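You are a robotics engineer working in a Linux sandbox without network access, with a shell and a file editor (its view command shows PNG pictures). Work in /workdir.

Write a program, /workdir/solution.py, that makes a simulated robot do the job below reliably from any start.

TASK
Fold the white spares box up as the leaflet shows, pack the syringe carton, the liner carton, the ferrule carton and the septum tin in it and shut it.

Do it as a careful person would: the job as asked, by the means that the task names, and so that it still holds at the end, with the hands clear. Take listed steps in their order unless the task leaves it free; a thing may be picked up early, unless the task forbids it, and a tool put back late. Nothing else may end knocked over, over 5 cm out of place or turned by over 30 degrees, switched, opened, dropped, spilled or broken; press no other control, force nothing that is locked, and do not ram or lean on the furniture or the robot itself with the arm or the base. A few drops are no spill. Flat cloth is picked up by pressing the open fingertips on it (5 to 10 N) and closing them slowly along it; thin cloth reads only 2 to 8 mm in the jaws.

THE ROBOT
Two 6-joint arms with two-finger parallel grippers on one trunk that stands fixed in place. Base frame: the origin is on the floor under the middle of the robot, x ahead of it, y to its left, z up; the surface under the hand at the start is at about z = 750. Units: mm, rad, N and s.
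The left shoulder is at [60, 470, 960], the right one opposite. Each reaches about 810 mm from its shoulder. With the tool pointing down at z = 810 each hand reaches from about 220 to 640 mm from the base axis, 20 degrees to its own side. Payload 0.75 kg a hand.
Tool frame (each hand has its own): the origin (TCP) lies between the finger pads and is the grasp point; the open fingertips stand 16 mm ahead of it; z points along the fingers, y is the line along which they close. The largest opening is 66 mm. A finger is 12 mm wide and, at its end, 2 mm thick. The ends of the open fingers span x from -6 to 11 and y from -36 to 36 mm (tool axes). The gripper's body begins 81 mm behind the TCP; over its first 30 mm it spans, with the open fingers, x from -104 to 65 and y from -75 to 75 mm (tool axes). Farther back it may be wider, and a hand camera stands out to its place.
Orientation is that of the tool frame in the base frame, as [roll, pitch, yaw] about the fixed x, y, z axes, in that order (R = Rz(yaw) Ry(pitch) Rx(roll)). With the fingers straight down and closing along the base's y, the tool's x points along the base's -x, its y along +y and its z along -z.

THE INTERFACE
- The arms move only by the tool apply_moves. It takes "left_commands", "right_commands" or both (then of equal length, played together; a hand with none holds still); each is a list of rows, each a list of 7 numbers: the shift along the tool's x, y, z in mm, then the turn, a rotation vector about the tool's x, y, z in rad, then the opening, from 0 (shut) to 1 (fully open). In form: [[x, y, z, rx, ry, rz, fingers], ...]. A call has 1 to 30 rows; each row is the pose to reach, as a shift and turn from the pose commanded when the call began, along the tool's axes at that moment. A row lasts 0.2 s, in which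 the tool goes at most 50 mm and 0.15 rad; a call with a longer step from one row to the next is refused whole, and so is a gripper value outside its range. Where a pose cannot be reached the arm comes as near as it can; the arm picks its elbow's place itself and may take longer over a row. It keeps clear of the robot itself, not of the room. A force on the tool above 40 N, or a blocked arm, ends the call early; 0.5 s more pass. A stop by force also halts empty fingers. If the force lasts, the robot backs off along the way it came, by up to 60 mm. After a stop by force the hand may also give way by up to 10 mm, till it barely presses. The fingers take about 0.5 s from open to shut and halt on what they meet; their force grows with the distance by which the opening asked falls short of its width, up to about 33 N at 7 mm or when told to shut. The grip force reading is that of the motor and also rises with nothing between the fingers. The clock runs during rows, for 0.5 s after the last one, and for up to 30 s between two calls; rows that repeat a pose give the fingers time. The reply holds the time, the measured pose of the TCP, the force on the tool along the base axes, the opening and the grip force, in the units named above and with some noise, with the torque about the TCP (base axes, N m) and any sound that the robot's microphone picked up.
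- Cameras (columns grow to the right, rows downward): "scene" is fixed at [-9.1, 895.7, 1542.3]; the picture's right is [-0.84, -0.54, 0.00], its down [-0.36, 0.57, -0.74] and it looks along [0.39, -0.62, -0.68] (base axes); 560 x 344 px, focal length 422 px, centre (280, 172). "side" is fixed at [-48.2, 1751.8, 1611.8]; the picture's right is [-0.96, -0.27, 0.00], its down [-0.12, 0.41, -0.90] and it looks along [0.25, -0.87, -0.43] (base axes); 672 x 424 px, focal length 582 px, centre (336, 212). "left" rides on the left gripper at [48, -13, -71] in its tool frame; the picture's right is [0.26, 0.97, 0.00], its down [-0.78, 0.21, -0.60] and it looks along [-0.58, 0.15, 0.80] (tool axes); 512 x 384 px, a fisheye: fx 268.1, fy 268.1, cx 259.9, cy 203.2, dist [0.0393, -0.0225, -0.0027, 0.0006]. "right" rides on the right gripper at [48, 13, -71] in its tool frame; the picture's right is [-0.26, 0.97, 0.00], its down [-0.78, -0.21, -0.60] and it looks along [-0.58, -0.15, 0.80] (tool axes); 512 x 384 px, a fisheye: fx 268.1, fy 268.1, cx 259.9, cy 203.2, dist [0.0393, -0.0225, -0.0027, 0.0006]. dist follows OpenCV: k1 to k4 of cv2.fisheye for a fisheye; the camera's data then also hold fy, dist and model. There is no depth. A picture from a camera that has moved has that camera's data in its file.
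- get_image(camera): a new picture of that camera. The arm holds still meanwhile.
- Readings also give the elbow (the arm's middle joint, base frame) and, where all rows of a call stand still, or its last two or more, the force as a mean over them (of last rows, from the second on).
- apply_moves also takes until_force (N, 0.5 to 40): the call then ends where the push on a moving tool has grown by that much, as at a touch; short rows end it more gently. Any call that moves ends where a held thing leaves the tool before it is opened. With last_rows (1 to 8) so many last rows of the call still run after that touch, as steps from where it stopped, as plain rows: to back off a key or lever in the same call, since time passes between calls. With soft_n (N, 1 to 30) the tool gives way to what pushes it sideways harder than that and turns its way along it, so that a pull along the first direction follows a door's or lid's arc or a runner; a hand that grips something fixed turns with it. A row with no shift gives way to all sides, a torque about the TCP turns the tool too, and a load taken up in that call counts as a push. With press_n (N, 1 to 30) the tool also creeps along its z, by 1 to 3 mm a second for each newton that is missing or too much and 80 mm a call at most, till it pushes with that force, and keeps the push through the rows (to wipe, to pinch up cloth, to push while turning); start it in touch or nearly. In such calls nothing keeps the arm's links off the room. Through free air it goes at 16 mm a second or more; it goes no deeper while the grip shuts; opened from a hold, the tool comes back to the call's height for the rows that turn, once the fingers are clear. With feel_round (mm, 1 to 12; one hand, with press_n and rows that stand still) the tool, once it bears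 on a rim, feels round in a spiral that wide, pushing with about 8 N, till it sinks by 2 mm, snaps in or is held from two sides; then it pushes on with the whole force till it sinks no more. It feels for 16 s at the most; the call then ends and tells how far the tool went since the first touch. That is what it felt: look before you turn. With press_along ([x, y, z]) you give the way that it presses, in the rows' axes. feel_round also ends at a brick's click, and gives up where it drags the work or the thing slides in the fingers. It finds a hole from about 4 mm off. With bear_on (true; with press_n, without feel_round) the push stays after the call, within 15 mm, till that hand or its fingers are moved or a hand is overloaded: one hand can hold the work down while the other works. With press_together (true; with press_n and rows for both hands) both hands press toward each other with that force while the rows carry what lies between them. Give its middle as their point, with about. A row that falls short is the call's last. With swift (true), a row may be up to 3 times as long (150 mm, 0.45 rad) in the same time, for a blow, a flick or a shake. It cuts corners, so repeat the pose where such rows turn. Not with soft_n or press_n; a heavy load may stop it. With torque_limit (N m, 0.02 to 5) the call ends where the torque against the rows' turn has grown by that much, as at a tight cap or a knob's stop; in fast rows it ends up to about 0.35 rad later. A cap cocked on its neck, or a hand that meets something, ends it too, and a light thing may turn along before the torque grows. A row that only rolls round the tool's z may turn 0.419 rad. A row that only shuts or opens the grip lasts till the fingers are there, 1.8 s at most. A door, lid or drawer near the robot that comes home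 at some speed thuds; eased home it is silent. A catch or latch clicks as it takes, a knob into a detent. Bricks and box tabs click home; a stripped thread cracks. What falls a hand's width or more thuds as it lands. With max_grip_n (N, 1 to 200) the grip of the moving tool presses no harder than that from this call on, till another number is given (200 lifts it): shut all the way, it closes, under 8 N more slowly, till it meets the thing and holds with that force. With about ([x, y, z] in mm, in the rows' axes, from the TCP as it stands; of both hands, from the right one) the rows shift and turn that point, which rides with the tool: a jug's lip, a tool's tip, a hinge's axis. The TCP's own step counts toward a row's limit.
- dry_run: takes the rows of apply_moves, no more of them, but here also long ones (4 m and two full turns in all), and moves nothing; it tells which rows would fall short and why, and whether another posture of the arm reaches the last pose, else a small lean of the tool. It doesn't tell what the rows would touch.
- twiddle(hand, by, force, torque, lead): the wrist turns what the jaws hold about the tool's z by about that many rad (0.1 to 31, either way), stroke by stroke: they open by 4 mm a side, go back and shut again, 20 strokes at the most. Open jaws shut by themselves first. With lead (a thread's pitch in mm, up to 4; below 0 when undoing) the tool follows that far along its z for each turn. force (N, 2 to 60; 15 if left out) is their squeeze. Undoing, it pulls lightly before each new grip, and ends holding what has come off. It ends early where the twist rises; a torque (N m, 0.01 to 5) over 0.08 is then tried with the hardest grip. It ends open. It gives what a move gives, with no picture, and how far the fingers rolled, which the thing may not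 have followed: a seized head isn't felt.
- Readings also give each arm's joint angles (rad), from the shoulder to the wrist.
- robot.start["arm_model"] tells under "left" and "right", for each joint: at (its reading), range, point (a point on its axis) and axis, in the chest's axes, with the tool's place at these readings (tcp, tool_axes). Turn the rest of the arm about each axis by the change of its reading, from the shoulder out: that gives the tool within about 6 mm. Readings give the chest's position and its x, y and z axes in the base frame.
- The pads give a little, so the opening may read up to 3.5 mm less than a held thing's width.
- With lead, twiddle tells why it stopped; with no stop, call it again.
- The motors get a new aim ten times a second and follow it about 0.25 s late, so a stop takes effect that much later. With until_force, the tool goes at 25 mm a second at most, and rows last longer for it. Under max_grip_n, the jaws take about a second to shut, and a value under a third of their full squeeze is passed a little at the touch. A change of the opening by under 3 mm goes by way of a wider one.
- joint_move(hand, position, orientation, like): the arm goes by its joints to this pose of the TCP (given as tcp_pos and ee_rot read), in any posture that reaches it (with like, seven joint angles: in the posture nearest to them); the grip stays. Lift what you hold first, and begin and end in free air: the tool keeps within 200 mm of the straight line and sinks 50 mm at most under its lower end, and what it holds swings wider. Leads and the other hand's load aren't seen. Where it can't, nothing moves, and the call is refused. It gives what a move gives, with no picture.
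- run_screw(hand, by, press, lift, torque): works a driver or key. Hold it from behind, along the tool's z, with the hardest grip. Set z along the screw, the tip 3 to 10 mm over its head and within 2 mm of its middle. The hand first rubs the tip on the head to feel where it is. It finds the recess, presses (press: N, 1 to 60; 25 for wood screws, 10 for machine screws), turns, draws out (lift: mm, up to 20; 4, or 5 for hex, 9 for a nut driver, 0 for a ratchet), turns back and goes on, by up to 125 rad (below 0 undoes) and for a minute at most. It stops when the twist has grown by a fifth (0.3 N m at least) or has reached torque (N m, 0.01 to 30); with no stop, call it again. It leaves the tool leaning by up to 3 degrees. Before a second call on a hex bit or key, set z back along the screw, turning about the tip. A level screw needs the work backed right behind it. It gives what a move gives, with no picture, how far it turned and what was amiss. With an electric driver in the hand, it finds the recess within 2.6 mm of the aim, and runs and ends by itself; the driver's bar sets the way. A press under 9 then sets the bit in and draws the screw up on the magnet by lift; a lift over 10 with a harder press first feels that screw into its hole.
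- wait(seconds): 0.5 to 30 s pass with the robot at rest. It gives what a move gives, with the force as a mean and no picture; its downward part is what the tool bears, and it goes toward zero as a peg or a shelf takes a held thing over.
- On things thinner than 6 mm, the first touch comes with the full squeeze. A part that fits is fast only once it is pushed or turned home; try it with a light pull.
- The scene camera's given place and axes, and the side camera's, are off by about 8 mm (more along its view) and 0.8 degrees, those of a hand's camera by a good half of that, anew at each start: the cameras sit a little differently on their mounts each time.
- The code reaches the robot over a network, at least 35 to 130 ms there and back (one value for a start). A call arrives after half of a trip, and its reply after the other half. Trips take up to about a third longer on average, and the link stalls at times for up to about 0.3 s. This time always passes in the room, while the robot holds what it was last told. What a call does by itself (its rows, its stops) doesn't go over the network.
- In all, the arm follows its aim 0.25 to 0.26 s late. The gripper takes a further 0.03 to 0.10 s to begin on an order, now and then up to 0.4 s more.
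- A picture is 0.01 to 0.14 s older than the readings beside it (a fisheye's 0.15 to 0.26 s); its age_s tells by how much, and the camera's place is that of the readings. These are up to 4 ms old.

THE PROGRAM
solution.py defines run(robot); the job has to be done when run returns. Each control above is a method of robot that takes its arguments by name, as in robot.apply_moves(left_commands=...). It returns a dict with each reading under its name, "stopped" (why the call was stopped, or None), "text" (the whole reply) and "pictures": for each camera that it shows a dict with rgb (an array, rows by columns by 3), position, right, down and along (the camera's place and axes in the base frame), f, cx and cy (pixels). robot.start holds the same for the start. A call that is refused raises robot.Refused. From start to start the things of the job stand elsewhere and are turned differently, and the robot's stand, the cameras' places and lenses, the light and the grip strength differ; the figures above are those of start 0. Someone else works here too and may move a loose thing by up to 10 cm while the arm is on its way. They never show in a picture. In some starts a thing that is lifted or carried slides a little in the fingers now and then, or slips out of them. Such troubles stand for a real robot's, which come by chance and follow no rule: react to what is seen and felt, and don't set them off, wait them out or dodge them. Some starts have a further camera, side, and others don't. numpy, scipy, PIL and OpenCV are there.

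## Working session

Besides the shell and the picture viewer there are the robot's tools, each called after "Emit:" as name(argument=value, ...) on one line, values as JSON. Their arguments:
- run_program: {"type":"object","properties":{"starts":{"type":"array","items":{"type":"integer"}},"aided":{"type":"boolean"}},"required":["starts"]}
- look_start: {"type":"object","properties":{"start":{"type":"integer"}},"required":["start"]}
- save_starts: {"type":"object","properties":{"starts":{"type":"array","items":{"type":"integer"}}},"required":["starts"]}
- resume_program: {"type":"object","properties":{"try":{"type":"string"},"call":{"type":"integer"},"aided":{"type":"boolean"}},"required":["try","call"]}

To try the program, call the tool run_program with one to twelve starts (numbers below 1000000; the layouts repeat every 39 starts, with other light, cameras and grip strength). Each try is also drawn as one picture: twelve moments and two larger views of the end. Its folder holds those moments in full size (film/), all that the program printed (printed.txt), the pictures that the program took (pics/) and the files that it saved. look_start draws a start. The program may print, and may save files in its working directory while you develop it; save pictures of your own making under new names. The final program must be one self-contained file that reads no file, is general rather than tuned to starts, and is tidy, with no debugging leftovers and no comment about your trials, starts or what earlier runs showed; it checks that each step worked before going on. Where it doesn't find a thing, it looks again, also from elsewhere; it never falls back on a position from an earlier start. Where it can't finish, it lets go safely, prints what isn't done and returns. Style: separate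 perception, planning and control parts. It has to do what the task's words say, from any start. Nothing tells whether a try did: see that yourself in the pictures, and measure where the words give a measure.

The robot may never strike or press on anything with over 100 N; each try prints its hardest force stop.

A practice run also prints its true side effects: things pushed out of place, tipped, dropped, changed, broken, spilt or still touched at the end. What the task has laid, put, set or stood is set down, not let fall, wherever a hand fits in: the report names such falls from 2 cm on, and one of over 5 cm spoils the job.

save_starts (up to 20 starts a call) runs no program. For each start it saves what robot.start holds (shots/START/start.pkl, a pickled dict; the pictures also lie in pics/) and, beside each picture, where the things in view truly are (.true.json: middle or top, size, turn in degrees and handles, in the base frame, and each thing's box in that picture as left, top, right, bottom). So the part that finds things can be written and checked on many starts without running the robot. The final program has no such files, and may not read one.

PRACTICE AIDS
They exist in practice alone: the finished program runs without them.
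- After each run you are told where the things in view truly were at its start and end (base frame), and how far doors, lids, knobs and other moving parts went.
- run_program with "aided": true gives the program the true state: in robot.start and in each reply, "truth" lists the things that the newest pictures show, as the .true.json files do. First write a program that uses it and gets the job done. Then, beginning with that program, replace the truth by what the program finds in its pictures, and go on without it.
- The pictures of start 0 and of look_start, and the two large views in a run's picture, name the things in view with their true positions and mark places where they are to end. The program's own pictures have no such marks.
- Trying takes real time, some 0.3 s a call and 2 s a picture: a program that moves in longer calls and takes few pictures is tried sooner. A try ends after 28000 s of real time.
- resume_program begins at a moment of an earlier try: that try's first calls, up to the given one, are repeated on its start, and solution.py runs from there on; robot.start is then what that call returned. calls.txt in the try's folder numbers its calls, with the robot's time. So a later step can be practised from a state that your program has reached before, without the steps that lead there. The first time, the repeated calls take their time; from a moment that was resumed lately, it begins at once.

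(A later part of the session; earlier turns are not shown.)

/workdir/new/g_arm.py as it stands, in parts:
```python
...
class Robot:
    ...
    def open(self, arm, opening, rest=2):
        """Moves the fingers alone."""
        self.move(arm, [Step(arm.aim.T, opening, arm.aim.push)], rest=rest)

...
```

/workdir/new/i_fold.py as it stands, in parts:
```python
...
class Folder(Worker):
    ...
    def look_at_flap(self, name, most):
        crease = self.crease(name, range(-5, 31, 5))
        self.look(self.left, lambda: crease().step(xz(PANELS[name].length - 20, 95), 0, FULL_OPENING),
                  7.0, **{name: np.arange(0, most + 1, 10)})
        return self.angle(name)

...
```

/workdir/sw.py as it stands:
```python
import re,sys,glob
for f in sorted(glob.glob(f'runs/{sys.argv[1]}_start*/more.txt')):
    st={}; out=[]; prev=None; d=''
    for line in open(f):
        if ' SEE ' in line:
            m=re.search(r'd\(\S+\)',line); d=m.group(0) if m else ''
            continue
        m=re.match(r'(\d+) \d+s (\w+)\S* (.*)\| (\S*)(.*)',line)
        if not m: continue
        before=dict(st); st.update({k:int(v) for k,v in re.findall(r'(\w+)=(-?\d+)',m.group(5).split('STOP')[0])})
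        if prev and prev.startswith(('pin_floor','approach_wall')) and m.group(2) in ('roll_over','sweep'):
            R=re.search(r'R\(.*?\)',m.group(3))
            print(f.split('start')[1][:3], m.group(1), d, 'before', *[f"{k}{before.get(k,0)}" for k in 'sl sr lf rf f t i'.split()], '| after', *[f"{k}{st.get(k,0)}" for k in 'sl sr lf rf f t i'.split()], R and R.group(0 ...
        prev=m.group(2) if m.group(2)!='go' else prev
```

Emit:
run_program(starts=[314,313,348,339,321,326], aided=true)

```text
start 314: the program ran to its end; ended at 474 s after 247 calls; force stops 0; side effects: none; picture: runs/096_start314/film.png
truly, at the start (base frame, mm): white spares box middle [460.0, 214.0, 751.0], turned -14.0 degrees; syringe carton middle [535.0, -89.0, 764.0], turned -82.0 degrees; white spares box inside top [460.0, 216.0, 753.0], turned -14.0 degrees; liner carton middle [454.0, -86.0, 763.0], turned -87.0 degrees; ferrule carton middle [368.0, -63.0, 763.0], turned -80.0 degrees; septum tin middle [376.0, -149.0, 764.0], turned -84.0 degrees; grey picking tray middle [447.0, -97.0, 756.0], turned -84.0 degrees; white spares box left front ear middle [320.0, 138.0, 751.0], turned to -0.0 degrees (shut 90.0, open 0.0); white spares box left side middle [345.0, 242.0, 751.0], turned to 0.0 degrees (shut 90.0, open 0.0); white spares box front wall middle [435.0, 109.0, 751.0], turned to -0.0 degrees (shut 90.0, open 0.0); white spares box wall top middle [428.0, 80.0, 751.0], turned to -0.0 degrees (shut 90.0, open 0.0); white spares box inner wall middle [421.0, 52.0, 751.0], turned to -0.0 degrees (shut 90.0, open 0.0); white spares box left back ear middle [370.0, 347.0, 751.0], turned to 0.0 degrees (shut 90.0, open 0.0); white spares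 box right front ear middle [550.0, 82.0, 751.0], turned to -0.0 degrees (shut 90.0, open 0.0); white spares box back wall middle [485.0, 320.0, 751.0], turned to -0.0 degrees (shut 90.0, open 0.0); white spares box right side middle [575.0, 187.0, 751.0], turned to 0.0 degrees (shut 90.0, open 0.0)
truly, at the end (base frame, mm): white spares box middle [382.0, 228.0, 751.0], turned -7.0 degrees; syringe carton middle [535.0, -89.0, 764.0], turned -82.0 degrees; white spares box inside top [382.0, 230.0, 753.0], turned -7.0 degrees; liner carton middle [454.0, -86.0, 763.0], turned -87.0 degrees; ferrule carton middle [368.0, -63.0, 763.0], turned -80.0 degrees; septum tin middle [376.0, -149.0, 764.0], turned -84.0 degrees; white spares box right back ear middle [454.0, 304.0, 779.0], turned to 79.7 degrees (shut 90.0, open 0.0); white spares box wall top middle [373.0, 150.0, 805.0], turned to 80.5 degrees (shut 90.0, open 0.0); white spares box left front ear middle [311.0, 157.0, 779.0], turned to 89.6 degrees (shut 90.0, open 0.0); white spares box front wall middle [373.0, 147.0, 778.0], turned to 89.5 degrees (shut 90.0, open 0.0); white spares box left back ear middle [329.0, 315.0, 779.0], turned to 85.3 degrees (shut 90.0, open 0.0); white spares box back wall middle [394.0, 336.0, 751.0], turned to 0.0 degrees (shut 90.0, open 0.0); white spares box inner wall middle [374.0, 154.0, 780.0], turned to 98.6 degrees (shut 90.0, open 0.0); white spares box right side middle [473.0, 218.0, 778.0], turned to 88.7 degrees (shut 90.0, open 0.0); white spares box lid middle [406.0, 438.0, 751.0], turned to -0.0 degrees (shut 90.0, open 0.0); white spares box right front ear middle [435.0, 143.0, 779.0], turned to 89.6 degrees (shut 90.0, open 0.0)
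truly, parts that move: white spares box left front ear turns from 90 (shut) to 0 (open) degrees: -0 at the start, -16.1 to 160.5 on the way, 89.6 at the end; white spares box left side turns from 90 (shut) to 0 (open) degrees: 0 at the start, 0 to 143.7 on the way, 88.7 at the end; white spares box front wall turns from 90 (shut) to 0 (open) degrees: -0 at the start, -0 to 93.8 on the way, 89.5 at the end; white spares box wall top turns from 90 (shut) to 0 (open) degrees: -0 at the start, -0.2 to 80.5 on the way, 80.5 at the end; white spares box inner wall turns from 90 (shut) to 0 (open) degrees: -0 at the start, -0.1 to 115.1 on the way, 98.6 at the end; white spares box left back ear turns from 90 (shut) to 0 (open) degrees: 0 at the start, -16.4 to 161.2 on the way, 85.3 at the end; white spares box right front ear turns from 90 (shut) to 0 (open) degrees: -0 at the start, -11.8 to 156.4 on the way, 89.6 at the end; white spares box back wall turns from 90 (shut) to 0 (open) degrees: -0 at the start, -1.5 to 1.4 on the way, 0 at the end

start 313: the program ran to its end; ended at 586 s after 291 calls; force stops 0; side effects: none; picture: runs/096_start313/film.png
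truly, at the start (base frame, mm): white spares box middle [455.0, 260.0, 751.0], turned 32.0 degrees; syringe carton middle [467.0, -69.0, 764.0], turned -7.0 degrees; white spares box inside top [454.0, 262.0, 753.0], turned 32.0 degrees; liner carton middle [444.0, -146.0, 763.0], turned -12.0 degrees; ferrule carton middle [399.0, -224.0, 763.0], turned -5.0 degrees; septum tin middle [485.0, -238.0, 764.0], turned -9.0 degrees; grey picking tray middle [453.0, -156.0, 756.0], turned -9.0 degrees; white spares box left side middle [354.0, 198.0, 751.0], turned to 0.0 degrees (shut 90.0, open 0.0); white spares box left back ear middle [298.0, 290.0, 751.0], turned to 0.0 degrees (shut 90.0, open 0.0); white spares box left front ear middle [411.0, 107.0, 751.0], turned to -0.0 degrees (shut 90.0, open 0.0); white spares box back wall middle [398.0, 352.0, 751.0], turned to -0.0 degrees (shut 90.0, open 0.0); white spares box front wall middle [512.0, 168.0, 751.0], turned to -0.0 degrees (shut 90.0, open 0.0); white spares box wall top middle [527.0, 143.0, 751.0], turned to -0.0 degrees (shut 90.0, open 0.0); white spares box left lid wing middle [250.0, 386.0, 751.0], turned to 0.0 degrees (shut 90.0, open 0.0); white spares box inner wall middle [543.0, 118.0, 751.0], turned to -0.0 degrees (shut 90.0, open 0.0); headspace cap middle [705.0, -114.0, 821.0], turned -90.0 degrees
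truly, at the end (base frame, mm): white spares box middle [389.0, 221.0, 752.0], turned -10.0 degrees; syringe carton middle [467.0, -69.0, 764.0], turned -7.0 degrees; white spares box inside top [389.0, 222.0, 753.0], turned -10.0 degrees; liner carton middle [444.0, -146.0, 763.0], turned -12.0 degrees; ferrule carton middle [399.0, -224.0, 763.0], turned -5.0 degrees; septum tin middle [485.0, -238.0, 764.0], turned -9.0 degrees; white spares box right back ear middle [466.0, 292.0, 779.0], turned to 78.4 degrees (shut 90.0, open 0.0); white spares box wall top middle [375.0, 143.0, 805.0], turned to 80.5 degrees (shut 90.0, open 0.0); white spares box left back ear middle [341.0, 313.0, 779.0], turned to 82.3 degrees (shut 90.0, open 0.0); white spares box left front ear middle [313.0, 155.0, 779.0], turned to 89.6 degrees (shut 90.0, open 0.0); white spares box back wall middle [408.0, 327.0, 752.0], turned to -0.1 degrees (shut 90.0, open 0.0); white spares box front wall middle [374.0, 140.0, 778.0], turned to 89.5 degrees (shut 90.0, open 0.0); white spares box inner wall middle [376.0, 147.0, 780.0], turned to 98.7 degrees (shut 90.0, open 0.0); white spares box lid middle [426.0, 429.0, 751.0], turned to 0.1 degrees (shut 90.0, open 0.0); white spares box right side middle [479.0, 204.0, 778.0], turned to 88.8 degrees (shut 90.0, open 0.0); white spares box right front ear middle [437.0, 132.0, 779.0], turned to 89.6 degrees (shut 90.0, open 0.0)
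truly, parts that move: white spares box left side turns from 90 (shut) to 0 (open) degrees: 0 at the start, 0 to 141.2 on the way, 88.8 at the end; white spares box left back ear turns from 90 (shut) to 0 (open) degrees: 0 at the start, -10.6 to 158.5 on the way, 82.3 at the end; white spares box left front ear turns from 90 (shut) to 0 (open) degrees: -0 at the start, -10.4 to 159.6 on the way, 89.6 at the end; white spares box back wall turns from 90 (shut) to 0 (open) degrees: -0 at the start, -1.4 to 1.1 on the way, -0.1 at the end; white spares box front wall turns from 90 (shut) to 0 (open) degrees: -0 at the start, -0 to 92 on the way, 89.5 at the end; white spares box wall top turns from 90 (shut) to 0 (open) degrees: -0 at the start, -0.1 to 80.5 on the way, 80.5 at the end; white spares box left lid wing turns from 90 (shut) to 0 (open) degrees: 0 at the start, 0 to 0.1 on the way, 0.1 at the end; white spares box inner wall turns from 90 (shut) to 0 (open) degrees: -0 at the start, -0 to 108.1 on the way, 98.7 at the end

start 348: the program ran to its end; ended at 817 s after 432 calls; force stops 1, the hardest at 40 N; side effects: none; picture: runs/096_start348/film.png
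truly, at the start (base frame, mm): white spares box middle [470.0, 337.0, 751.0], turned 15.0 degrees; syringe carton middle [540.0, -122.0, 764.0], turned -136.0 degrees; white spares box inside top [470.0, 339.0, 753.0], turned 15.0 degrees; liner carton middle [493.0, -56.0, 763.0], turned -141.0 degrees; ferrule carton middle [461.0, 28.0, 763.0], turned -134.0 degrees; septum tin middle [396.0, -30.0, 764.0], turned -138.0 degrees; white spares box back wall middle [442.0, 442.0, 751.0], turned to -0.0 degrees (shut 90.0, open 0.0); white spares box left side middle [356.0, 307.0, 751.0], turned to 0.0 degrees (shut 90.0, open 0.0); white spares box left back ear middle [328.0, 410.0, 751.0], turned to 0.0 degrees (shut 90.0, open 0.0); white spares box front wall middle [498.0, 232.0, 751.0], turned to -0.0 degrees (shut 90.0, open 0.0); grey picking tray middle [481.0, -57.0, 756.0], turned -138.0 degrees; white spares box right side middle [584.0, 367.0, 751.0], turned to 0.0 degrees (shut 90.0, open 0.0); white spares box left front ear middle [384.0, 203.0, 751.0], turned to -0.0 degrees (shut 90.0, open 0.0); white spares box wall top middle [506.0, 203.0, 751.0], turned to -0.0 degrees (shut 90.0, open 0.0); white spares box right back ear middle [556.0, 471.0, 751.0], turned to 0.0 degrees (shut 90.0, open 0.0); white spares box lid middle [416.0, 541.0, 751.0], turned to 0.0 degrees (shut 90.0, open 0.0)
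truly, at the end (base frame, mm): white spares box middle [386.0, 236.0, 752.0], turned -8.0 degrees; syringe carton middle [540.0, -122.0, 764.0], turned -136.0 degrees; white spares box inside top [386.0, 238.0, 753.0], turned -8.0 degrees; liner carton middle [493.0, -56.0, 763.0], turned -141.0 degrees; ferrule carton middle [461.0, 28.0, 763.0], turned -134.0 degrees; septum tin middle [396.0, -30.0, 764.0], turned -138.0 degrees; white spares box right back ear middle [460.0, 312.0, 779.0], turned to 77.6 degrees (shut 90.0, open 0.0); white spares box wall top middle [376.0, 159.0, 805.0], turned to 80.7 degrees (shut 90.0, open 0.0); white spares box left front ear middle [313.0, 167.0, 779.0], turned to 89.6 degrees (shut 90.0, open 0.0); white spares box left back ear middle [335.0, 326.0, 779.0], turned to 82.5 degrees (shut 90.0, open 0.0); white spares box front wall middle [375.0, 155.0, 778.0], turned to 89.5 degrees (shut 90.0, open 0.0); white spares box back wall middle [401.0, 344.0, 752.0], turned to -0.1 degrees (shut 90.0, open 0.0); white spares box inner wall middle [376.0, 162.0, 779.0], turned to 98.4 degrees (shut 90.0, open 0.0); white spares box right side middle [477.0, 224.0, 778.0], turned to 88.8 degrees (shut 90.0, open 0.0); white spares box lid middle [415.0, 446.0, 751.0], turned to 0.0 degrees (shut 90.0, open 0.0); white spares box right front ear middle [438.0, 150.0, 779.0], turned to 89.6 degrees (shut 90.0, open 0.0)
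truly, parts that move: white spares box back wall turns from 90 (shut) to 0 (open) degrees: -0 at the start, -1.2 to 3 on the way, -0.1 at the end; white spares box left side turns from 90 (shut) to 0 (open) degrees: 0 at the start, 0 to 142.3 on the way, 88.8 at the end; white spares box left back ear turns from 90 (shut) to 0 (open) degrees: 0 at the start, -13 to 160.3 on the way, 82.5 at the end; white spares box front wall turns from 90 (shut) to 0 (open) degrees: -0 at the start, -0.2 to 94.8 on the way, 89.5 at the end; white spares box right side turns from 90 (shut) to 0 (open) degrees: 0 at the start, 0 to 141.7 on the way, 88.8 at the end; white spares box left front ear turns from 90 (shut) to 0 (open) degrees: -0 at the start, -12.8 to 156.3 on the way, 89.6 at the end; white spares box wall top turns from 90 (shut) to 0 (open) degrees: -0 at the start, -0.1 to 80.7 on the way, 80.7 at the end; white spares box right back ear turns from 90 (shut) to 0 (open) degrees: 0 at the start, -11.7 to 155.3 on the way, 77.6 at the end

start 339: the program ran to its end; ended at 670 s after 330 calls; force stops 1, the hardest at 41 N; side effects: none; picture: runs/096_start339/film.png
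truly, at the start (base frame, mm): white spares box middle [404.0, 256.0, 751.0], turned -8.0 degrees; syringe carton middle [502.0, -40.0, 764.0], turned -25.0 degrees; white spares box inside top [404.0, 258.0, 753.0], turned -8.0 degrees; liner carton middle [457.0, -107.0, 763.0], turned -30.0 degrees; ferrule carton middle [390.0, -168.0, 763.0], turned -23.0 degrees; septum tin middle [468.0, -207.0, 764.0], turned -27.0 degrees; grey picking tray middle [462.0, -119.0, 756.0], turned -27.0 degrees; white spares box left front ear middle [272.0, 166.0, 751.0], turned to -0.0 degrees (shut 90.0, open 0.0); white spares box front wall middle [389.0, 149.0, 751.0], turned to -0.0 degrees (shut 90.0, open 0.0); white spares box wall top middle [384.0, 119.0, 751.0], turned to -0.0 degrees (shut 90.0, open 0.0); white spares box inner wall middle [380.0, 90.0, 751.0], turned to -0.0 degrees (shut 90.0, open 0.0); white spares box left side middle [287.0, 272.0, 751.0], turned to 0.0 degrees (shut 90.0, open 0.0); white spares box right front ear middle [506.0, 133.0, 751.0], turned to -0.0 degrees (shut 90.0, open 0.0); white spares box left back ear middle [302.0, 379.0, 751.0], turned to 0.0 degrees (shut 90.0, open 0.0); white spares box right side middle [521.0, 239.0, 751.0], turned to 0.0 degrees (shut 90.0, open 0.0); white spares box back wall middle [419.0, 363.0, 751.0], turned to -0.0 degrees (shut 90.0, open 0.0)
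truly, at the end (base frame, mm): white spares box middle [355.0, 227.0, 752.0], turned -7.0 degrees; syringe carton middle [502.0, -40.0, 764.0], turned -25.0 degrees; white spares box inside top [356.0, 229.0, 753.0], turned -7.0 degrees; liner carton middle [457.0, -107.0, 763.0], turned -30.0 degrees; ferrule carton middle [390.0, -168.0, 763.0], turned -23.0 degrees; septum tin middle [468.0, -207.0, 764.0], turned -27.0 degrees; white spares box right back ear middle [429.0, 301.0, 779.0], turned to 80.9 degrees (shut 90.0, open 0.0); white spares box wall top middle [345.0, 149.0, 805.0], turned to 81.1 degrees (shut 90.0, open 0.0); white spares box left front ear middle [283.0, 157.0, 779.0], turned to 89.6 degrees (shut 90.0, open 0.0); white spares box front wall middle [345.0, 146.0, 778.0], turned to 89.5 degrees (shut 90.0, open 0.0); white spares box inner wall middle [346.0, 153.0, 779.0], turned to 98.0 degrees (shut 90.0, open 0.0); white spares box left back ear middle [303.0, 319.0, 779.0], turned to 78.2 degrees (shut 90.0, open 0.0); white spares box back wall middle [369.0, 334.0, 752.0], turned to -0.1 degrees (shut 90.0, open 0.0); white spares box right front ear middle [408.0, 141.0, 779.0], turned to 89.6 degrees (shut 90.0, open 0.0); white spares box right side middle [447.0, 215.0, 778.0], turned to 88.8 degrees (shut 90.0, open 0.0); white spares box lid middle [383.0, 437.0, 751.0], turned to 0.1 degrees (shut 90.0, open 0.0)
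truly, parts that move: white spares box left front ear turns from 90 (shut) to 0 (open) degrees: -0 at the start, -15.1 to 159.1 on the way, 89.6 at the end; white spares box front wall turns from 90 (shut) to 0 (open) degrees: -0 at the start, -0 to 100.7 on the way, 89.5 at the end; white spares box wall top turns from 90 (shut) to 0 (open) degrees: -0 at the start, -0.1 to 81.1 on the way, 81.1 at the end; white spares box inner wall turns from 90 (shut) to 0 (open) degrees: -0 at the start, -0 to 114.4 on the way, 98 at the end; white spares box left side turns from 90 (shut) to 0 (open) degrees: 0 at the start, 0 to 143.4 on the way, 88.8 at the end; white spares box right front ear turns from 90 (shut) to 0 (open) degrees: -0 at the start, -7.4 to 157.6 on the way, 89.6 at the end; white spares box left back ear turns from 90 (shut) to 0 (open) degrees: 0 at the start, -15.3 to 155.8 on the way, 78.2 at the end; white spares box right side turns from 90 (shut) to 0 (open) degrees: 0 at the start, 0 to 139.8 on the way, 88.8 at the end

start 321: the program ran to its end; ended at 450 s after 222 calls; force stops 0; side effects: none; picture: runs/096_start321/film.png
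truly, at the start (base frame, mm): white spares box middle [392.0, 211.0, 751.0], turned -6.0 degrees; syringe carton middle [505.0, -252.0, 764.0], turned -102.0 degrees; white spares box inside top [392.0, 212.0, 753.0], turned -6.0 degrees; liner carton middle [429.0, -223.0, 763.0], turned -107.0 degrees; ferrule carton middle [355.0, -172.0, 763.0], turned -100.0 degrees; septum tin middle [335.0, -257.0, 764.0], turned -104.0 degrees; white spares box front wall middle [381.0, 103.0, 751.0], turned to -0.0 degrees (shut 90.0, open 0.0); white spares box wall top middle [378.0, 73.0, 751.0], turned to -0.0 degrees (shut 90.0, open 0.0); white spares box inner wall middle [375.0, 44.0, 751.0], turned to -0.0 degrees (shut 90.0, open 0.0); white spares box left front ear middle [263.0, 116.0, 751.0], turned to -0.0 degrees (shut 90.0, open 0.0); white spares box left side middle [274.0, 223.0, 751.0], turned to 0.0 degrees (shut 90.0, open 0.0); white spares box right front ear middle [498.0, 92.0, 751.0], turned to -0.0 degrees (shut 90.0, open 0.0); white spares box right side middle [509.0, 199.0, 751.0], turned to 0.0 degrees (shut 90.0, open 0.0); grey picking tray middle [419.0, -231.0, 756.0], turned -104.0 degrees; white spares box back wall middle [403.0, 318.0, 751.0], turned to -0.0 degrees (shut 90.0, open 0.0); white spares box left back ear middle [285.0, 330.0, 751.0], turned to 0.0 degrees (shut 90.0, open 0.0)
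truly, at the end (base frame, mm): white spares box middle [382.0, 229.0, 752.0], turned -8.0 degrees; syringe carton middle [505.0, -252.0, 764.0], turned -102.0 degrees; white spares box inside top [382.0, 230.0, 753.0], turned -8.0 degrees; liner carton middle [429.0, -223.0, 763.0], turned -107.0 degrees; ferrule carton middle [355.0, -172.0, 763.0], turned -100.0 degrees; septum tin middle [335.0, -257.0, 764.0], turned -104.0 degrees; white spares box right back ear middle [456.0, 301.0, 779.0], turned to 82.0 degrees (shut 90.0, open 0.0); white spares box wall top middle [371.0, 151.0, 805.0], turned to 80.5 degrees (shut 90.0, open 0.0); white spares box left back ear middle [331.0, 318.0, 779.0], turned to 84.8 degrees (shut 90.0, open 0.0); white spares box left front ear middle [309.0, 160.0, 779.0], turned to 89.6 degrees (shut 90.0, open 0.0); white spares box back wall middle [398.0, 336.0, 752.0], turned to -0.1 degrees (shut 90.0, open 0.0); white spares box front wall middle [371.0, 148.0, 778.0], turned to 89.5 degrees (shut 90.0, open 0.0); white spares box inner wall middle [372.0, 155.0, 780.0], turned to 98.6 degrees (shut 90.0, open 0.0); white spares box right side middle [473.0, 216.0, 778.0], turned to 88.7 degrees (shut 90.0, open 0.0); white spares box lid middle [412.0, 438.0, 752.0], turned to 0.1 degrees (shut 90.0, open 0.0); white spares box right front ear middle [433.0, 142.0, 779.0], turned to 89.6 degrees (shut 90.0, open 0.0)
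truly, parts that move: white spares box front wall turns from 90 (shut) to 0 (open) degrees: -0 at the start, -0 to 91.9 on the way, 89.5 at the end; white spares box wall top turns from 90 (shut) to 0 (open) degrees: -0 at the start, -0.2 to 80.5 on the way, 80.5 at the end; white spares box inner wall turns from 90 (shut) to 0 (open) degrees: -0 at the start, -0 to 120.4 on the way, 98.6 at the end; white spares box left front ear turns from 90 (shut) to 0 (open) degrees: -0 at the start, -15.9 to 160.6 on the way, 89.6 at the end; white spares box left side turns from 90 (shut) to 0 (open) degrees: 0 at the start, 0 to 143.6 on the way, 88.7 at the end; white spares box right front ear turns from 90 (shut) to 0 (open) degrees: -0 at the start, -17 to 158.7 on the way, 89.6 at the end; white spares box right side turns from 90 (shut) to 0 (open) degrees: 0 at the start, 0 to 144.1 on the way, 88.7 at the end; white spares box back wall turns from 90 (shut) to 0 (open) degrees: -0 at the start, -0.7 to 1.2 on the way, -0.1 at the end

start 326: the program ran to its end; ended at 494 s after 248 calls; force stops 1, the hardest at 40 N; side effects: none; picture: runs/096_start326/film.png
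truly, at the start (base frame, mm): white spares box middle [374.0, 104.0, 751.0], turned -10.0 degrees; syringe carton middle [416.0, -178.0, 764.0], turned -27.0 degrees; white spares box inside top [375.0, 106.0, 753.0], turned -10.0 degrees; liner carton middle [368.0, -243.0, 763.0], turned -32.0 degrees; ferrule carton middle [299.0, -301.0, 763.0], turned -25.0 degrees; septum tin middle [375.0, -343.0, 764.0], turned -29.0 degrees; white spares box front wall middle [355.0, -3.0, 751.0], turned to -0.0 degrees (shut 90.0, open 0.0); white spares box wall top middle [349.0, -32.0, 751.0], turned to -0.0 degrees (shut 90.0, open 0.0); white spares box inner wall middle [344.0, -61.0, 751.0], turned to -0.0 degrees (shut 90.0, open 0.0); white spares box left front ear middle [239.0, 19.0, 751.0], turned to -0.0 degrees (shut 90.0, open 0.0); white spares box left side middle [258.0, 125.0, 751.0], turned to 0.0 degrees (shut 90.0, open 0.0); white spares box right front ear middle [471.0, -23.0, 751.0], turned to -0.0 degrees (shut 90.0, open 0.0); white spares box right side middle [490.0, 83.0, 751.0], turned to 0.0 degrees (shut 90.0, open 0.0); white spares box back wall middle [394.0, 210.0, 751.0], turned to -0.0 degrees (shut 90.0, open 0.0); white spares box left back ear middle [277.0, 231.0, 751.0], turned to 0.0 degrees (shut 90.0, open 0.0); white spares box right back ear middle [510.0, 189.0, 751.0], turned to 0.0 degrees (shut 90.0, open 0.0)
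truly, at the end (base frame, mm): white spares box middle [377.0, 223.0, 752.0], turned -11.0 degrees; syringe carton middle [416.0, -178.0, 764.0], turned -27.0 degrees; white spares box inside top [377.0, 224.0, 753.0], turned -11.0 degrees; liner carton middle [368.0, -243.0, 763.0], turned -32.0 degrees; ferrule carton middle [299.0, -301.0, 763.0], turned -25.0 degrees; septum tin middle [375.0, -343.0, 764.0], turned -29.0 degrees; white spares box right back ear middle [455.0, 292.0, 779.0], turned to 80.8 degrees (shut 90.0, open 0.0); white spares box wall top middle [362.0, 146.0, 805.0], turned to 80.3 degrees (shut 90.0, open 0.0); white spares box left back ear middle [331.0, 315.0, 779.0], turned to 82.4 degrees (shut 90.0, open 0.0); white spares box left front ear middle [300.0, 158.0, 779.0], turned to 89.6 degrees (shut 90.0, open 0.0); white spares box front wall middle [361.0, 142.0, 778.0], turned to 89.5 degrees (shut 90.0, open 0.0); white spares box back wall middle [398.0, 329.0, 752.0], turned to -0.1 degrees (shut 90.0, open 0.0); white spares box inner wall middle [363.0, 149.0, 780.0], turned to 98.8 degrees (shut 90.0, open 0.0); white spares box right side middle [467.0, 205.0, 778.0], turned to 88.8 degrees (shut 90.0, open 0.0); white spares box lid middle [418.0, 430.0, 751.0], turned to 0.1 degrees (shut 90.0, open 0.0); white spares box right front ear middle [423.0, 134.0, 779.0], turned to 89.6 degrees (shut 90.0, open 0.0)
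truly, parts that move: white spares box front wall turns from 90 (shut) to 0 (open) degrees: -0 at the start, -0 to 92.2 on the way, 89.5 at the end; white spares box wall top turns from 90 (shut) to 0 (open) degrees: -0 at the start, -0.1 to 80.3 on the way, 80.3 at the end; white spares box inner wall turns from 90 (shut) to 0 (open) degrees: -0 at the start, -0.1 to 109.2 on the way, 98.8 at the end; white spares box left front ear turns from 90 (shut) to 0 (open) degrees: -0 at the start, -13.5 to 158.9 on the way, 89.6 at the end; white spares box left side turns from 90 (shut) to 0 (open) degrees: 0 at the start, 0 to 142.6 on the way, 88.8 at the end; white spares box right front ear turns from 90 (shut) to 0 (open) degrees: -0 at the start, -15.2 to 157.1 on the way, 89.6 at the end; white spares box right side turns from 90 (shut) to 0 (open) degrees: 0 at the start, -0.1 to 143.5 on the way, 88.8 at the end; white spares box back wall turns from 90 (shut) to 0 (open) degrees: -0 at the start, -1.6 to 0.9 on the way, -0.1 at the end
```

```bash
cd /workdir; python3 sw.py 096; grep -h -E "Trying|Trouble|TROUBLE|CRASH|DONE" runs/096_*/more.txt | cut -c1-140; for s in 348 339 326; do echo == $s; grep -n -E "Trying|STOP" runs/096_start$s/more.txt | cut -c1-120; done
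```

```text
313 269 d(0,1,y-0) before sl78 sr84 lf85 rf87 f6 t3 i2 | after sl83 sr84 lf109 rf107 f92 t61 i23 R(-56,-26.7,65.6 w26.9 g0 F12)
314 217 d(-0,1,y-0) before sl80 sr83 lf87 rf80 f7 t3 i3 | after sl81 sr81 lf114 rf114 f94 t52 i29 R(-55,-23.4,77.3 w28.0 g0 F18)
321 195 d(-3,0,y-0) before sl84 sr84 lf85 rf82 f6 t3 i2 | after sl83 sr82 lf104 rf102 f92 t48 i44 R(-54,-25.8,65.2 w26.7 g0 F10)
326 224 d(2,2,y1) before sl83 sr82 lf84 rf80 f6 t3 i2 | after sl82 sr82 lf104 rf104 f92 t45 i45 R(-55,-26.0,68.7 w28.1 g0 F14)
339 250 d(-0,1,y-1) before sl82 sr76 lf84 rf82 f33 t1 i1 | after sl73 sr72 lf134 rf138 f101 t50 i17 R(-54,-24.0,78.4 w27.0 g0 F19)
339 296 d(-0,2,y-1) before sl78 sr75 lf91 rf91 f56 t35 i8 | after sl82 sr82 lf104 rf108 f92 t42 i49 R(-53,-24.2,71.9 w26.5 g0 F17)
348 397 d(3,6,y0) before sl80 sr82 lf86 rf86 f39 t1 i1 | after sl80 sr80 lf118 rf128 f95 t47 i33 R(-52,-24.1,74.5 w27.1 g0 F17)
Trying again to fold a side up: no hold on side_r
DONE
DONE
DONE
Trying again to fold a side up: stopped in row 2 (left hand): the force on the tool passed its limit at 40 N (the readings are from after th
DONE
Trying again to fold a side up: no hold on side_l
Trying again to lock the front wall: stopped in row 3 (left hand): the force on the tool passed its limit at 41 N (the readings are from aft
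DONE
Trying again to fold a side up: stopped in row 2 (left hand): the force on the tool passed its limit at 40 N (the readings are from after th
Trouble in front: could not lock the front wall
DONE
== 348
56:54 91s pinch<fold_side L(115,1.1,1.0 w59.1 g4 F1) R(-240,-651.3,212.4 w65.9 g0 F2) | 416,302,0,y12 sr=2 STOP stopped 
57:Trying again to fold a side up: stopped in row 2 (left hand): the force on the tool passed its limit at 40 N (the rea
== 339
109:Trying again to fold a side up: no hold on side_l
266:262 532s insist<shut_wall L(50,-64.6,60.5 w43.4 g1 F6) R(-56,-39.2,71.8 w27.1 g0 F4) | 364,231,0,y-11 i=18 lf=145 ST
267:Trying again to lock the front wall: stopped in row 3 (left hand): the force on the tool passed its limit at 41 N (t
311:306 628s insist<shut_wall L(45,-69.6,23.9 w43.8 g1 F-0) R(-56,-35.2,59.4 w26.3 g0 F2) | 359,231,6,y-9 sl=89 sr=89 f=
315:310 633s shut_wall<roll_over L(52,-63.2,28.2 w43.2 g1 F-0) R(-54,-37.5,88.2 w27.2 g0 F5) | 355,231,0,y-3 sl=87 sr=87
== 326
44:42 74s pinch<fold_side L(112,1.1,1.8 w59.2 g4 F2) R(121,-655.4,210.5 w65.9 g0 F3) | 347,282,0,y-13 sr=1 STOP stopped 
45:Trying again to fold a side up: stopped in row 2 (left hand): the force on the tool passed its limit at 40 N (the rea
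```

```bash
cd /workdir; export SKIP='go jump let_go wait release' HIDE='lb rb' W=140; ./tq 096 348 225 415 | grep -v -E "SEE (take|slide|drag)" | cut -c1-130 | head -120
```

```text
227 SEE look_at_ear l 22 0.93 d(5,8,y1) rf83/84
230 take L(-96,-118,39 w26 F6) R(-44,-726,207 w66 F0) @431,329,0,y-5 
231 take L(-96,-118,39 w2 g21 F9) lf0
232 roll L(-55,-80,40 w2 g21 F5) @421,345,1,y3 sl88 f1 lf78
233 roll L(-85,-41,38 w3 g20 F9) sl91 lf156
235 roll L(-58,-78,43 w2 g21 F3) sl83 lf79
239 SEE look_at_ear l 29 0.92 d(3,8,y1) lf80/79
241 SEE look_at_ear l 23 0.91 d(3,8,y1) lf79/79
STATE ears call 241 452s cpu 55 real 714
244 take L(95,1,38 w26 F4) R(-153,-727,207 w66 F-0) 
245 take L(95,0,38 w2 g21 F9) sr84
246 slide L(56,-30,42 w2 g21 F-6) @386,337,3,y-11 
253 SEE slip_under r 18 0.81 d(3,5,y1)
254 slip_unde L(9,1,130 w66 F-3) R(-55,-181,27 w66 F8) sr83 f0
257 take L(-95,0,42 w26 F7) 
258 take L(-95,0,42 w2 g21 F10) @388,337,0,y-11 
259 slip_unde L(-95,1,72 w2 g21 F-10) @386,337,18,y-11 sl76
260 slip_unde R(-53,-154,29 w66 F6) 
261 slip_unde L(-94,-0,42 w2 g21 F11) @389,336,0,y-10 sl84 f7 t3 i3
265 pin_floor L(-25,12,10 w20 F5) @389,338,4,y-11 sl83 f3 t2 i2 b1
266 pin_floor L(-25,12,6 w19 F19) @389,338,0,y-11 f6 t3 i3 b0
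267 raise_par R(-54,-124,92 w29 F2) sl82 f51 t9 i7 lf81
269 raise_par R(-58,-153,56 w50 F-8) f26 t1 i1
270 raise_par R(-56,-189,89 w50 F-6) 
271 unpin_flo L(-25,14,82 w20 F-8) @386,339,0,y-11 f25
273 SEE see l 21 0.84 d(3,6,y1) f25/25
275 SEE see r 27 0.88 d(3,6,y1) f25/25
280 take L(96,-1,39 w26 F4) R(69,-726,205 w66 F-1) wr0
281 take L(96,-0,38 w2 g20 F8) 
282 slide L(110,-74,41 w2 g21 F2) @386,264,2,y-11 
288 SEE see l 21 0.80 d(4,6,y1) f-15/25?!!
290 SEE see r 25 0.88 d(4,6,y1) f25/25
292 pin_floor L(-24,11,11 w20 F5) R(-53,-218,111 w66 F4) 
293 pin_floor L(-24,12,6 w19 F22) 
295 approach_ R(-55,-153,56 w57 F6) 
296 raise_par R(-53,-100,104 w28 F2) sl80 sr82 f71 t5 i4 lf85 rf86
298 raise_par R(-56,-141,82 w38 F-8) f43 t2 i2
299 raise_par R(-54,-177,117 w39 F-7) f37 t1 i1
300 unpin_flo L(-26,12,83 w20 F-7) 
302 SEE see l 24 0.85 d(4,7,y1) f37/37 lf80/85!!
304 SEE see r 28 0.97 d(3,7,y1) f37/37 lf81/85!!
306 pin_floor L(-25,12,10 w20 F5) 
307 pin_floor L(-26,12,6 w18 F20) R(-52,-218,112 w66 F-6) 
309 approach_ R(-55,-147,71 w48 F5) 
310 raise_par R(-55,-99,103 w28 F2) f73 t4 i3 lf86
312 raise_par R(-56,-125,99 w29 F-5) f58 t3
313 raise_par R(-54,-159,135 w29 F-6) f40 t1 i1
314 unpin_flo L(-24,12,86 w20 F-8) @383,264,0,y-11 f39
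316 SEE see l 23 0.82 d(4,6,y0) f37/39
318 SEE see r 23 0.97 d(3,7,y0) f39/39
320 pin_floor L(-26,12,11 w20 F5) R(-52,-218,115 w66 F-4) 
321 pin_floor L(-25,12,7 w19 F24) 
323 approach_ R(-55,-146,75 w48 F4) 
324 raise_par R(-53,-99,104 w28 F1) f73 t4 i3
326 raise_par R(-55,-126,95 w29 F-8) f56 t3 i2
327 raise_par R(-54,-161,131 w29 F-6) f40 t1 i1
328 unpin_flo L(-25,10,83 w20 F-8) 
330 SEE see l 24 0.83 d(4,7,y0) f37/40
332 SEE see r 25 0.89 d(3,7,y0) f40/40
334 pin_floor L(-26,11,9 w20 F5) R(-53,-219,113 w66 F-4) 
335 pin_floor L(-25,12,7 w19 F23) 
337 approach_ R(-55,-145,76 w47 F4) 
338 raise_par R(-54,-99,105 w28 F2) f73 t4 i3
340 raise_par R(-54,-126,97 w30 F-6) f57 t3 i2
341 raise_par R(-54,-161,132 w29 F-5) f40 t1 i1
342 unpin_flo L(-25,11,82 w21 F-7) @379,265,0,y-11 
344 SEE see l 24 0.81 d(4,6,y0) f38/40
346 SEE see r 26 0.90 d(5,6,y-0) f40/40
348 pin_floor L(-23,12,10 w20 F5) 
349 pin_floor L(-23,12,7 w19 F25) R(-52,-219,113 w66 F-6) 
351 approach_ R(-55,-144,75 w47 F4) 
352 raise_par R(-54,-99,104 w29 F2) f73 t3 i3
354 raise_par R(-55,-125,97 w29 F-7) f58 i2
355 raise_par R(-56,-160,132 w28 F-4) f40 t1 i1
356 unpin_flo L(-24,11,84 w19 F-8) 
358 SEE see l 25 0.84 d(4,7,y1) f38/40
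360 SEE see r 29 0.94 d(4,7,y1) f40/40
Trouble in front: could not lock the front wall
371 take L(96,-2,37 w26 F4) R(-51,-252,178 w66 F2) 
372 take L(96,-2,37 w2 g22 F6) @376,266,0,y-12 
373 slide L(92,77,41 w2 g21 F-5) @389,341,3,y-10 sr81
381 take L(94,2,38 w26 F5) R(62,-728,210 w66 F-1) 
382 take L(95,2,37 w2 g21 F5) 
383 slide L(113,-96,40 w2 g22 F1) @388,242,2,y-10 sr82
389 SEE see l 21 0.90 d(3,6,y-0) f37/39?
391 SEE see r 28 0.92 d(3,6,y0) f40/39
393 pin_floor L(-26,12,10 w20 F6) R(-55,-218,114 w66 F4) f39
394 pin_floor L(-25,11,6 w19 F20) 
396 approach_ R(-55,-145,77 w47 F5) 
397 sweep R(-52,-24,74 w27 F17) sr80 f95 t47 i33 lf118 rf128
398 insist f94 t48 i34 rf124
399 insist sl81 i35 lf119 rf123
400 sweep R(-52,-27,68 w24 F12) sl83 sr83 f92 t50 i41 lf118 rf122
401 sweep R(-53,-30,69 w24 F12) f90 i43 lf115 rf120
402 sweep R(-52,-33,69 w25 F11) f88 i46 lf111 rf116
403 sweep R(-52,-36,69 w25 F13) f84 i49 lf107 rf112
404 unpin_flo L(-23,11,84 w20 F-8) R(-53,-38,64 w26 F11) @386,232,0,y-10 sl87 sr88 f91 t51 i48 lf117 rf123
406 shut_wall L(47,-69,60 w56 F4) sl88 sr89 i50
407 shut_wall L(48,-68,50 w51 F21) R(-54,-39,62 w26 F11) sr90 f92 t47 i56
408 insist L(49,-69,48 w47 g9 F27) sl89 sr92 f91 t40 i68 lf115 rf121
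409 insist L(49,-69,46 w47 g8 F37) sl90 t38 i71 lf114 rf120
410 shut_wall R(-55,-45,84 w29 F-7) t31 i80 lf112 rf117
411 shut_wall L(57,-81,45 w34 g21 F23) @392,225,1,y-10 sl84 t16 i104 lf94 rf107
412 free_tabs L(55,-82,44 w32 g21 F8) i107 lf93 rf105
413 free_tabs L(54,-82,44 w28 g21 F5) @391,228,0,y-11 i110 lf92 rf102
414 free_tabs L(52,-81,45 w17 g10 F2) R(-54,-46,87 w29 F-5) @391,236,0,y-11 sl86 sr86 f90 t30 i117 lf91 rf91
415 beside L(52,-83,24 w13 g3 F8) sl88 sr88 t51 i121 lf90 rf90
```

```bash
cd /workdir; export SKIP='go jump let_go wait release' HIDE='lb rb' W=140; ./tq 096 339 249 330 | grep -v -E "SEE (take|slide|drag)" | cut -c1-130; ./tq 096 314 216 232 | cut -c1-130;  ./tq 096 326 30 43
```

```text
249 approach_ L(-24,11,7 w19 F20) R(-55,-150,67 w51 F6) @364,235,0,y-10 
250 sweep R(-54,-24,78 w27 F19) sl73 sr72 f101 t50 i17 lf134 rf138
251 insist f100 t51 lf135 rf137
252 insist f101 lf137 rf138
253 sweep f100 t52 i18
254 sweep R(-54,-28,75 w25 F14) sl74 sr73 t53 lf138 rf139
255 sweep R(-55,-31,74 w25 F14) sr74 f99 t55 lf139 rf140
256 sweep R(-55,-34,74 w25 F14) 
257 sweep R(-55,-37,73 w25 F14) sl75 f97 t58 lf138 rf138
258 unpin_flo L(-24,11,82 w20 F-7) @364,232,0,y-10 sl77 sr76 f98 t59 i17 lf141 rf142
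260 shut_wall L(49,-70,65 w56 F4) sl78 sr77 t61 lf142 rf143
261 shut_wall L(50,-67,61 w51 g3 F33) sl79 sr79 i19 lf144 rf146
262 insist L(50,-65,60 w43 F6) R(-56,-39,72 w27 F4) i18 lf145 STOP (left hand): force at 41 N (the re
Trying again to lock the front wall: stopped in row 3 (left hand): the force on the tool passed its limit at 41 N (the readings ar
272 SEE see l 35 0.90 d(-0,1,y-1) f53/56 t48/35!! i54/8!! sl82/78!! lf85/91!! rf81/91!!
274 SEE see l 33 0.88 d(-0,1,y-1) f51/56!! t43/35!! i44/8!! sl83/78!! lf86/91!! rf82/91!!
276 SEE see r 14 0.81 d(1,-1,y-1) f51/56!! t36/35 i42/8!! lf87/91!! rf82/91!!
280 take L(102,1,38 w26 F4) R(95,-643,210 w66 F-1) @368,265,0,y-11 sl78 f56 t35 i8 lf91 rf91 sr78
281 take L(101,1,36 w2 g28 F6) sr76
282 slide L(103,-29,41 w2 g28 F1) @363,234,3,y-10 sr75
288 SEE see l 26 0.86 d(1,0,y-1) f29/56?!! t51/35?!! i55/8!! rf81/91!!
290 SEE see r 15 0.89 d(-0,2,y-1) f56/56 t33/35 i8/8 rf81/91!!
292 pin_floor L(-24,12,12 w20 F4) @363,234,0,y-10 
293 pin_floor L(-25,11,7 w19 F18) 
295 approach_ R(-55,-106,101 w28 F4) 
296 sweep R(-53,-24,72 w26 F17) sl82 sr82 f92 t42 i49 lf104 rf108
297 insist t43
298 insist R(-53,-24,69 w26 F20) sr83 i51
299 sweep R(-54,-26,66 w24 F13) sl83 sr84 t35 i65 lf102 rf106
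300 sweep R(-53,-30,64 w24 F12) f89 t34 i72 lf98 rf102
301 sweep R(-54,-34,60 w24 F13) sl86 sr87 f83 t63 i52 lf89 rf91
302 unpin_flo L(-24,12,80 w20 F-8) sl87 b-1
304 shut_wall L(49,-66,62 w55 F5) @363,231,2,y-11 sr88 f82 t67 i49 rf90
305 shut_wall L(47,-65,36 w57 g26 F6) sl88 t64 i52 b0 rf89
306 insist L(45,-70,24 w44 F-0) R(-56,-35,59 w26 F2) @359,231,6,y-9 sl89 sr89 f86 t63 i80 b-2 STOP (left hand): the held thing lef
307 insist R(-56,-36,59 w26 F8) @357,229,1,y-8 t65 i75 b-1
308 insist L(46,-70,26 w44 g2 F0) i73
309 insist i72
310 shut_wall L(52,-63,28 w43 F-0) R(-54,-38,88 w27 F5) @355,231,0,y-3 sl87 sr87 f87 t64 b0 STOP (left hand): the held thing left 
311 shut_wall R(-55,-41,92 w27 F-6) 
312 shut_wall L(49,-84,27 w8 g18 F2) @360,230,1,y-10 sl88 sr88 f90 t70 i110 lf90 rf90
313 beside L(49,-84,27 w16 g2 F4) f89 t62 i107
314 press_hom R(-53,-44,63 w27 F9) f90 t64 i108
315 beside L(49,-85,26 w9 g17 F6) t66 i114
316 beside L(49,-84,26 w12 F4) i111
317 press_hom t67 i109
318 beside L(49,-84,25 w9 g16 F1) t71
319 beside L(49,-84,25 w12 F1) i108
320 press_hom t72 i106
321 beside L(49,-84,25 w8 g17 F3) t73 i107
322 beside L(49,-84,25 w12 F1) sl89 sr89 t75 i104
323 press_hom R(-53,-44,60 w25 F17) t81 i98 heard: click, click
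324 latch R(-54,-107,125 w28 F-6) @355,227,1,y-7 
328 SEE see l 32 0.95 d(1,1,y-1) f90/90 t79/81 i98/98
330 SEE see r 33 0.97 d(-1,1,y-1) f89/90 t85/81!! i97/98
STATE front call 330 670s cpu 75 real 1073
DONE
216 pin_floor L(-25,13,6 w20 F20) R(-54,-153,30 w66 F3) @387,232,0,y-10 f7 t3 i3 b0
217 sweep R(-55,-23,77 w28 F18) sl81 sr81 f94 t52 i29 lf114 rf114
218 insist i31 lf115
219 insist R(-54,-22,74 w27 F18) sl82 sr82 f93 t50 i37
220 sweep R(-54,-26,72 w26 F12) sl83 sr83 f91 t48 i44 lf112 rf112
221 sweep R(-54,-29,72 w26 F12) f88 i48 lf107 rf107
222 sweep R(-54,-32,72 w26 F12) f84 i51 lf102 rf102
223 sweep f82 i54 lf100 rf99
224 unpin_flo L(-24,13,82 w20 F-8) R(-54,-35,71 w27 F12) sl84 sr84 t47 i56
226 shut_wall L(46,-70,62 w56 F4) R(-56,-39,62 w27 F10) @384,220,0,y-10 sl89 sr89 f91 t50 i58 lf111 rf111
227 shut_wall L(46,-70,40 w51 F8) sr85 f90 t58 i57 lf102 rf94
228 insist L(45,-73,30 w43 g2 F9) sl86 sr86 i72 lf94
229 insist L(46,-73,27 w44 g4 F10) i74 lf93 rf93
230 insist t59
231 shut_wall L(51,-62,25 w43 g2 F6) R(-57,-44,86 w28 F-6) @380,229,0,y-3 f88 t61 i76 lf90 rf90
232 shut_wall L(48,-80,19 w8 g20 F6) @384,230,1,y-9 sl88 sr88 f90 t65 i115
30 SEE look_at_flap l 17 0.94 d(1,4,y1) sr0/0
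31 pinch L(114,1,10 w66 F5) R(121,-656,210 w66 F-1) @349,282,0,y-13 
32 pinch L(112,1,2 w66 F14) 
34 pinch L(112,1,2 w65 F22) 
42 pinch L(112,1,2 w59 g4 F2) sr1 STOP (left hand): force at 40 N (the re
Trying again to fold a side up: stopped in row 2 (left hand): the force on the tool passed its limit at 40 N (the readings are from after th
```

```bash
cd /workdir; cat > sd.py <<'EOF'
import re,sys,glob
for f in sorted(glob.glob('runs/09[56]_start*/more.txt')):
    st={}; out=[]; prev=''
    for line in open(f):
        m=re.search(r'SEE look<look_at_flap.* (s[lr])(\d+)/(\d+)',line)
        if m and int(m.group(3))>60 and (not out or out[-1]!=f"{m.group(1)}{m.group(2)}/{m.group(3)}"): out.append(f"{m.group(1)}{m.group(2)}/{m.group(3)}")
        m=re.match(r'(\d+) \d+s (\w+)\S* (.*)\| (\S*)(.*)',line)
        if not m: continue
        st.update({k:int(v) for k,v in re.findall(r'(\w+)=(-?\d+)',m.group(5).split('STOP')[0])})
        if m.group(2)=='bend' and prev=='fork': out.append(f"B({st.get('sl',0)},{st.get('sr',0)} w{re.search(r' w(.+?) ',m.group(3)).group(1)})")
        if m.group(2)=='pin_floor': out.append(f"=> {st.get('sl')},{st.get('sr')}"); break
        prev=m.group(2)
    print(f[5:8],f.split('start')[1][:3],*out[-12:])
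EOF
python3 sd.py
```

```text
095 313 B(0,140 w2.7) sr83/84 B(141,83 w2.3) sl80/83 sr80/80 sl77/80
095 314 B(0,92 w9.7) B(0,122 w1.6) B(1,124 w1.9) sr63/64 sr64/64 B(1,124 w1.7) sr78/67 sr97/67
095 321 B(0,137 w3.9) sr86/81 B(141,80 w2.3) sl82/84 => 82,81
095 323 B(0,140 w3.1) sr83/84 B(140,82 w3.4) sl80/82 => 83,84
095 326 B(0,140 w3.0) sr83/84 B(140,82 w2.1) sl82/83 => 83,84
095 328 B(0,114 w2.1) B(0,139 w2.9) sr82/82 B(140,81 w2.8) sl80/83 => 83,82
095 339 B(0,140 w2.9) sr83/83 B(141,83 w2.6) sl83/83 => 82,77
095 341 B(0,139 w3.1) sr80/83 B(140,80 w2.6) sl82/83 => 81,83
095 348 B(0,139 w3.1) sr82/82 B(140,81 w2.9) sl82/83 => 84,83
095 349 B(0,138 w3.8) sr80/82 B(141,80 w2.2) sl83/83 => 82,82
096 313 B(0,140 w2.6) sr84/84 B(139,83 w2.6) sl80/81 => 78,84
096 314 B(0,139 w3.5) sr82/82 B(140,82 w2.3) sl82/83 => 80,83
096 321 B(0,140 w2.6) sr83/84 B(141,82 w2.6) sl90/84 => 84,84
096 326 B(0,140 w2.9) sr82/84 B(140,82 w2.2) sl83/83 => 83,82
096 339 B(0,137 w4.0) sr87/81 B(140,81 w2.4) sl84/83 => 82,76
096 348 B(0,139 w3.5) sr82/82 B(140,81 w2.8) sl82/83 => 83,83
```

```bash
cd /workdir; for a in "096 339" "095 339" "096 313"; do set -- $a; echo == $a; grep -E "s[rl]=" runs/$1_start$2/more.txt | awk '{o=$1" "substr($2,1,0) substr($3,1,12); for(i=4;i<=NF;i++) if ($i ~ /^(sr|sl|rf|rb|lf|lb)=/) o=o" "$i; print o}' | awk '$1>100 && $1<272' | tr '\n' ';' | cut -c1-1500; echo; done
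```

```text
== 096 339
106 fork<fold_si sl=14;123 pinch<fold_s sl=15;124 pinch<fold_s sl=55;125 pinch<fold_s sl=24;130 fork<fold_si sl=22;131 fork<fold_si sl=66;132 bend<fold_si sl=140 lf=-6 lb=-6;133 wait<bend sl=143 lf=-15 lb=-15;134 bend<fold_si sl=83 sr=80 lf=-2 lb=-2;142 take<slide sr=78;143 slide<until sr=77;151 take<roll sl=82 lb=0;152 roll<turn sl=84 lb=76;153 roll<turn sl=88 lb=156;155 roll<turn sl=84 lb=78;165 take<roll sr=78;166 roll<turn sr=82 rb=84;167 roll<turn sr=79 rb=157;168 wait<roll sr=78 rb=158;178 roll<turn sr=80 rf=84;179 roll<turn sr=78 rf=157;182 release<roll sl=83;190 roll<turn sl=88 lf=83;191 roll<turn sl=86 lf=159;192 wait<roll sl=85;193 roll<turn sl=83 lf=83;202 slide<until sr=77;203 release<slid sr=76;214 slip_under<r sl=74;216 slip_under<r sl=82;250 sweep<roll_o sl=73 sr=72 lf=134 rf=138;254 sweep<roll_o sl=74 sr=73 lf=138 rf=139;255 sweep<roll_o sr=74 lf=139 rf=140;257 sweep<roll_o sl=75 lf=138 rf=138;258 unpin_floor< sl=77 sr=76 lf=141 rf=142;259 go<shut_wall sl=78 sr=77 lf=142 rf=143;261 shut_wall<ro sl=79 sr=79 lf=144 rf=146;263 let_go<until sl=78 lf=144 rf=143;264 let_go<until sr=78 lf=142 rf=142;266 let_go<until sl=77 lf=99 rf=98;267 let_go<until sl=78 lf=95 rf=95;

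== 095 339
108 pinch<fold_s sl=19;119 fork<fold_si sl=17;120 fork<fold_si sl=53;121 bend<fold_si sl=141 lf=-7 lb=-7;122 wait<bend sl=144 lf=-16 lb=-16;123 bend<fold_si sl=83 sr=82 lf=-3 lb=-4;131 take<slide sr=80;132 slide<until sr=79;140 take<roll sl=82 lb=0;141 roll<turn sl=83 lb=79;142 roll<turn sl=88 lb=157;143 wait<roll sl=87 lb=158;144 roll<turn sl=83 lb=81;153 roll<turn sr=83 rb=79;154 roll<turn sr=80 rb=155;156 roll<turn sr=79 rb=78;167 roll<turn sr=84 rf=82;168 roll<turn sr=79 rf=158;170 roll<turn sr=78 rf=82;179 roll<turn sl=87 lf=83;180 roll<turn sl=84 lf=159;182 roll<turn sl=82 lf=84;191 slide<until sr=77;202 take<slip_un sl=81;203 slip_under<r sl=74;205 slip_under<r sl=82;224 take<slide sr=76;225 slide<until sr=77;239 sweep<roll_o sl=73 sr=73 lf=133 rf=141;241 insist<sweep sl=74 sr=72 lf=136;243 sweep<roll_o sr=73 lf=138 rf=139;244 unpin_floor< sl=75 sr=74 lf=139 rf=140;245 go<shut_wall sl=76 sr=75 lf=141 rf=142;246 shut_wall<ro sr=76 lf=142;247 shut_wall<ro sl=77 sr=77 lf=144 rf=145;250 let_go<until sl=76 lf=141 rf=141;251 let_go<until sr=76 lf=140 rf=140;267 take<slide sr=75;268 slide<until sr=74;

== 096 313
104 fork<fold_si sr=58;105 bend<fold_si sr=140 rf=-6 rb=-6;106 wait<bend sr=144 rf=-18 rb=-18;107 bend<fold_si sr=84 rf=-5 rb=-5;132 pinch<fold_s sl=1 sr=83;133 pinch<fold_s sl=7;147 pinch<fold_s sl=48;148 pinch<fold_s sl=19;153 fork<fold_si sl=18;154 fork<fold_si sl=46;155 bend<fold_si sl=139 lf=-5 lb=-5;156 wait<bend sl=141 lf=-10 lb=-11;157 bend<fold_si sl=81 lf=-1 lb=-1;174 take<roll sl=78 lb=0;176 roll<turn sl=81 lb=158;178 roll<turn sl=78 lb=82;186 take<roll sr=84 rb=0;187 roll<turn sr=90 rb=79;188 roll<turn sr=87 rb=156;189 wait<roll sr=86;191 release<roll sr=84;201 roll<turn sr=92 rf=81;202 roll<turn sr=86 rf=156;204 roll<turn sr=85 rf=78;205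 release<roll sr=84 rf=77;214 take<roll sr=85 rf=76;225 take<roll sr=84;226 roll<turn sl=82 lf=82;227 roll<turn sl=81 lf=158;229 roll<turn sl=78 lf=83;248 take<slide sr=85;249 slide<until sr=84;261 slip_under<r sl=71;263 slip_under<r sl=78;269 sweep<roll_o sl=83 lf=109 rf=107;270 insist<sweep sl=84;271 unpin_floor< sl=85 sr=85;
```

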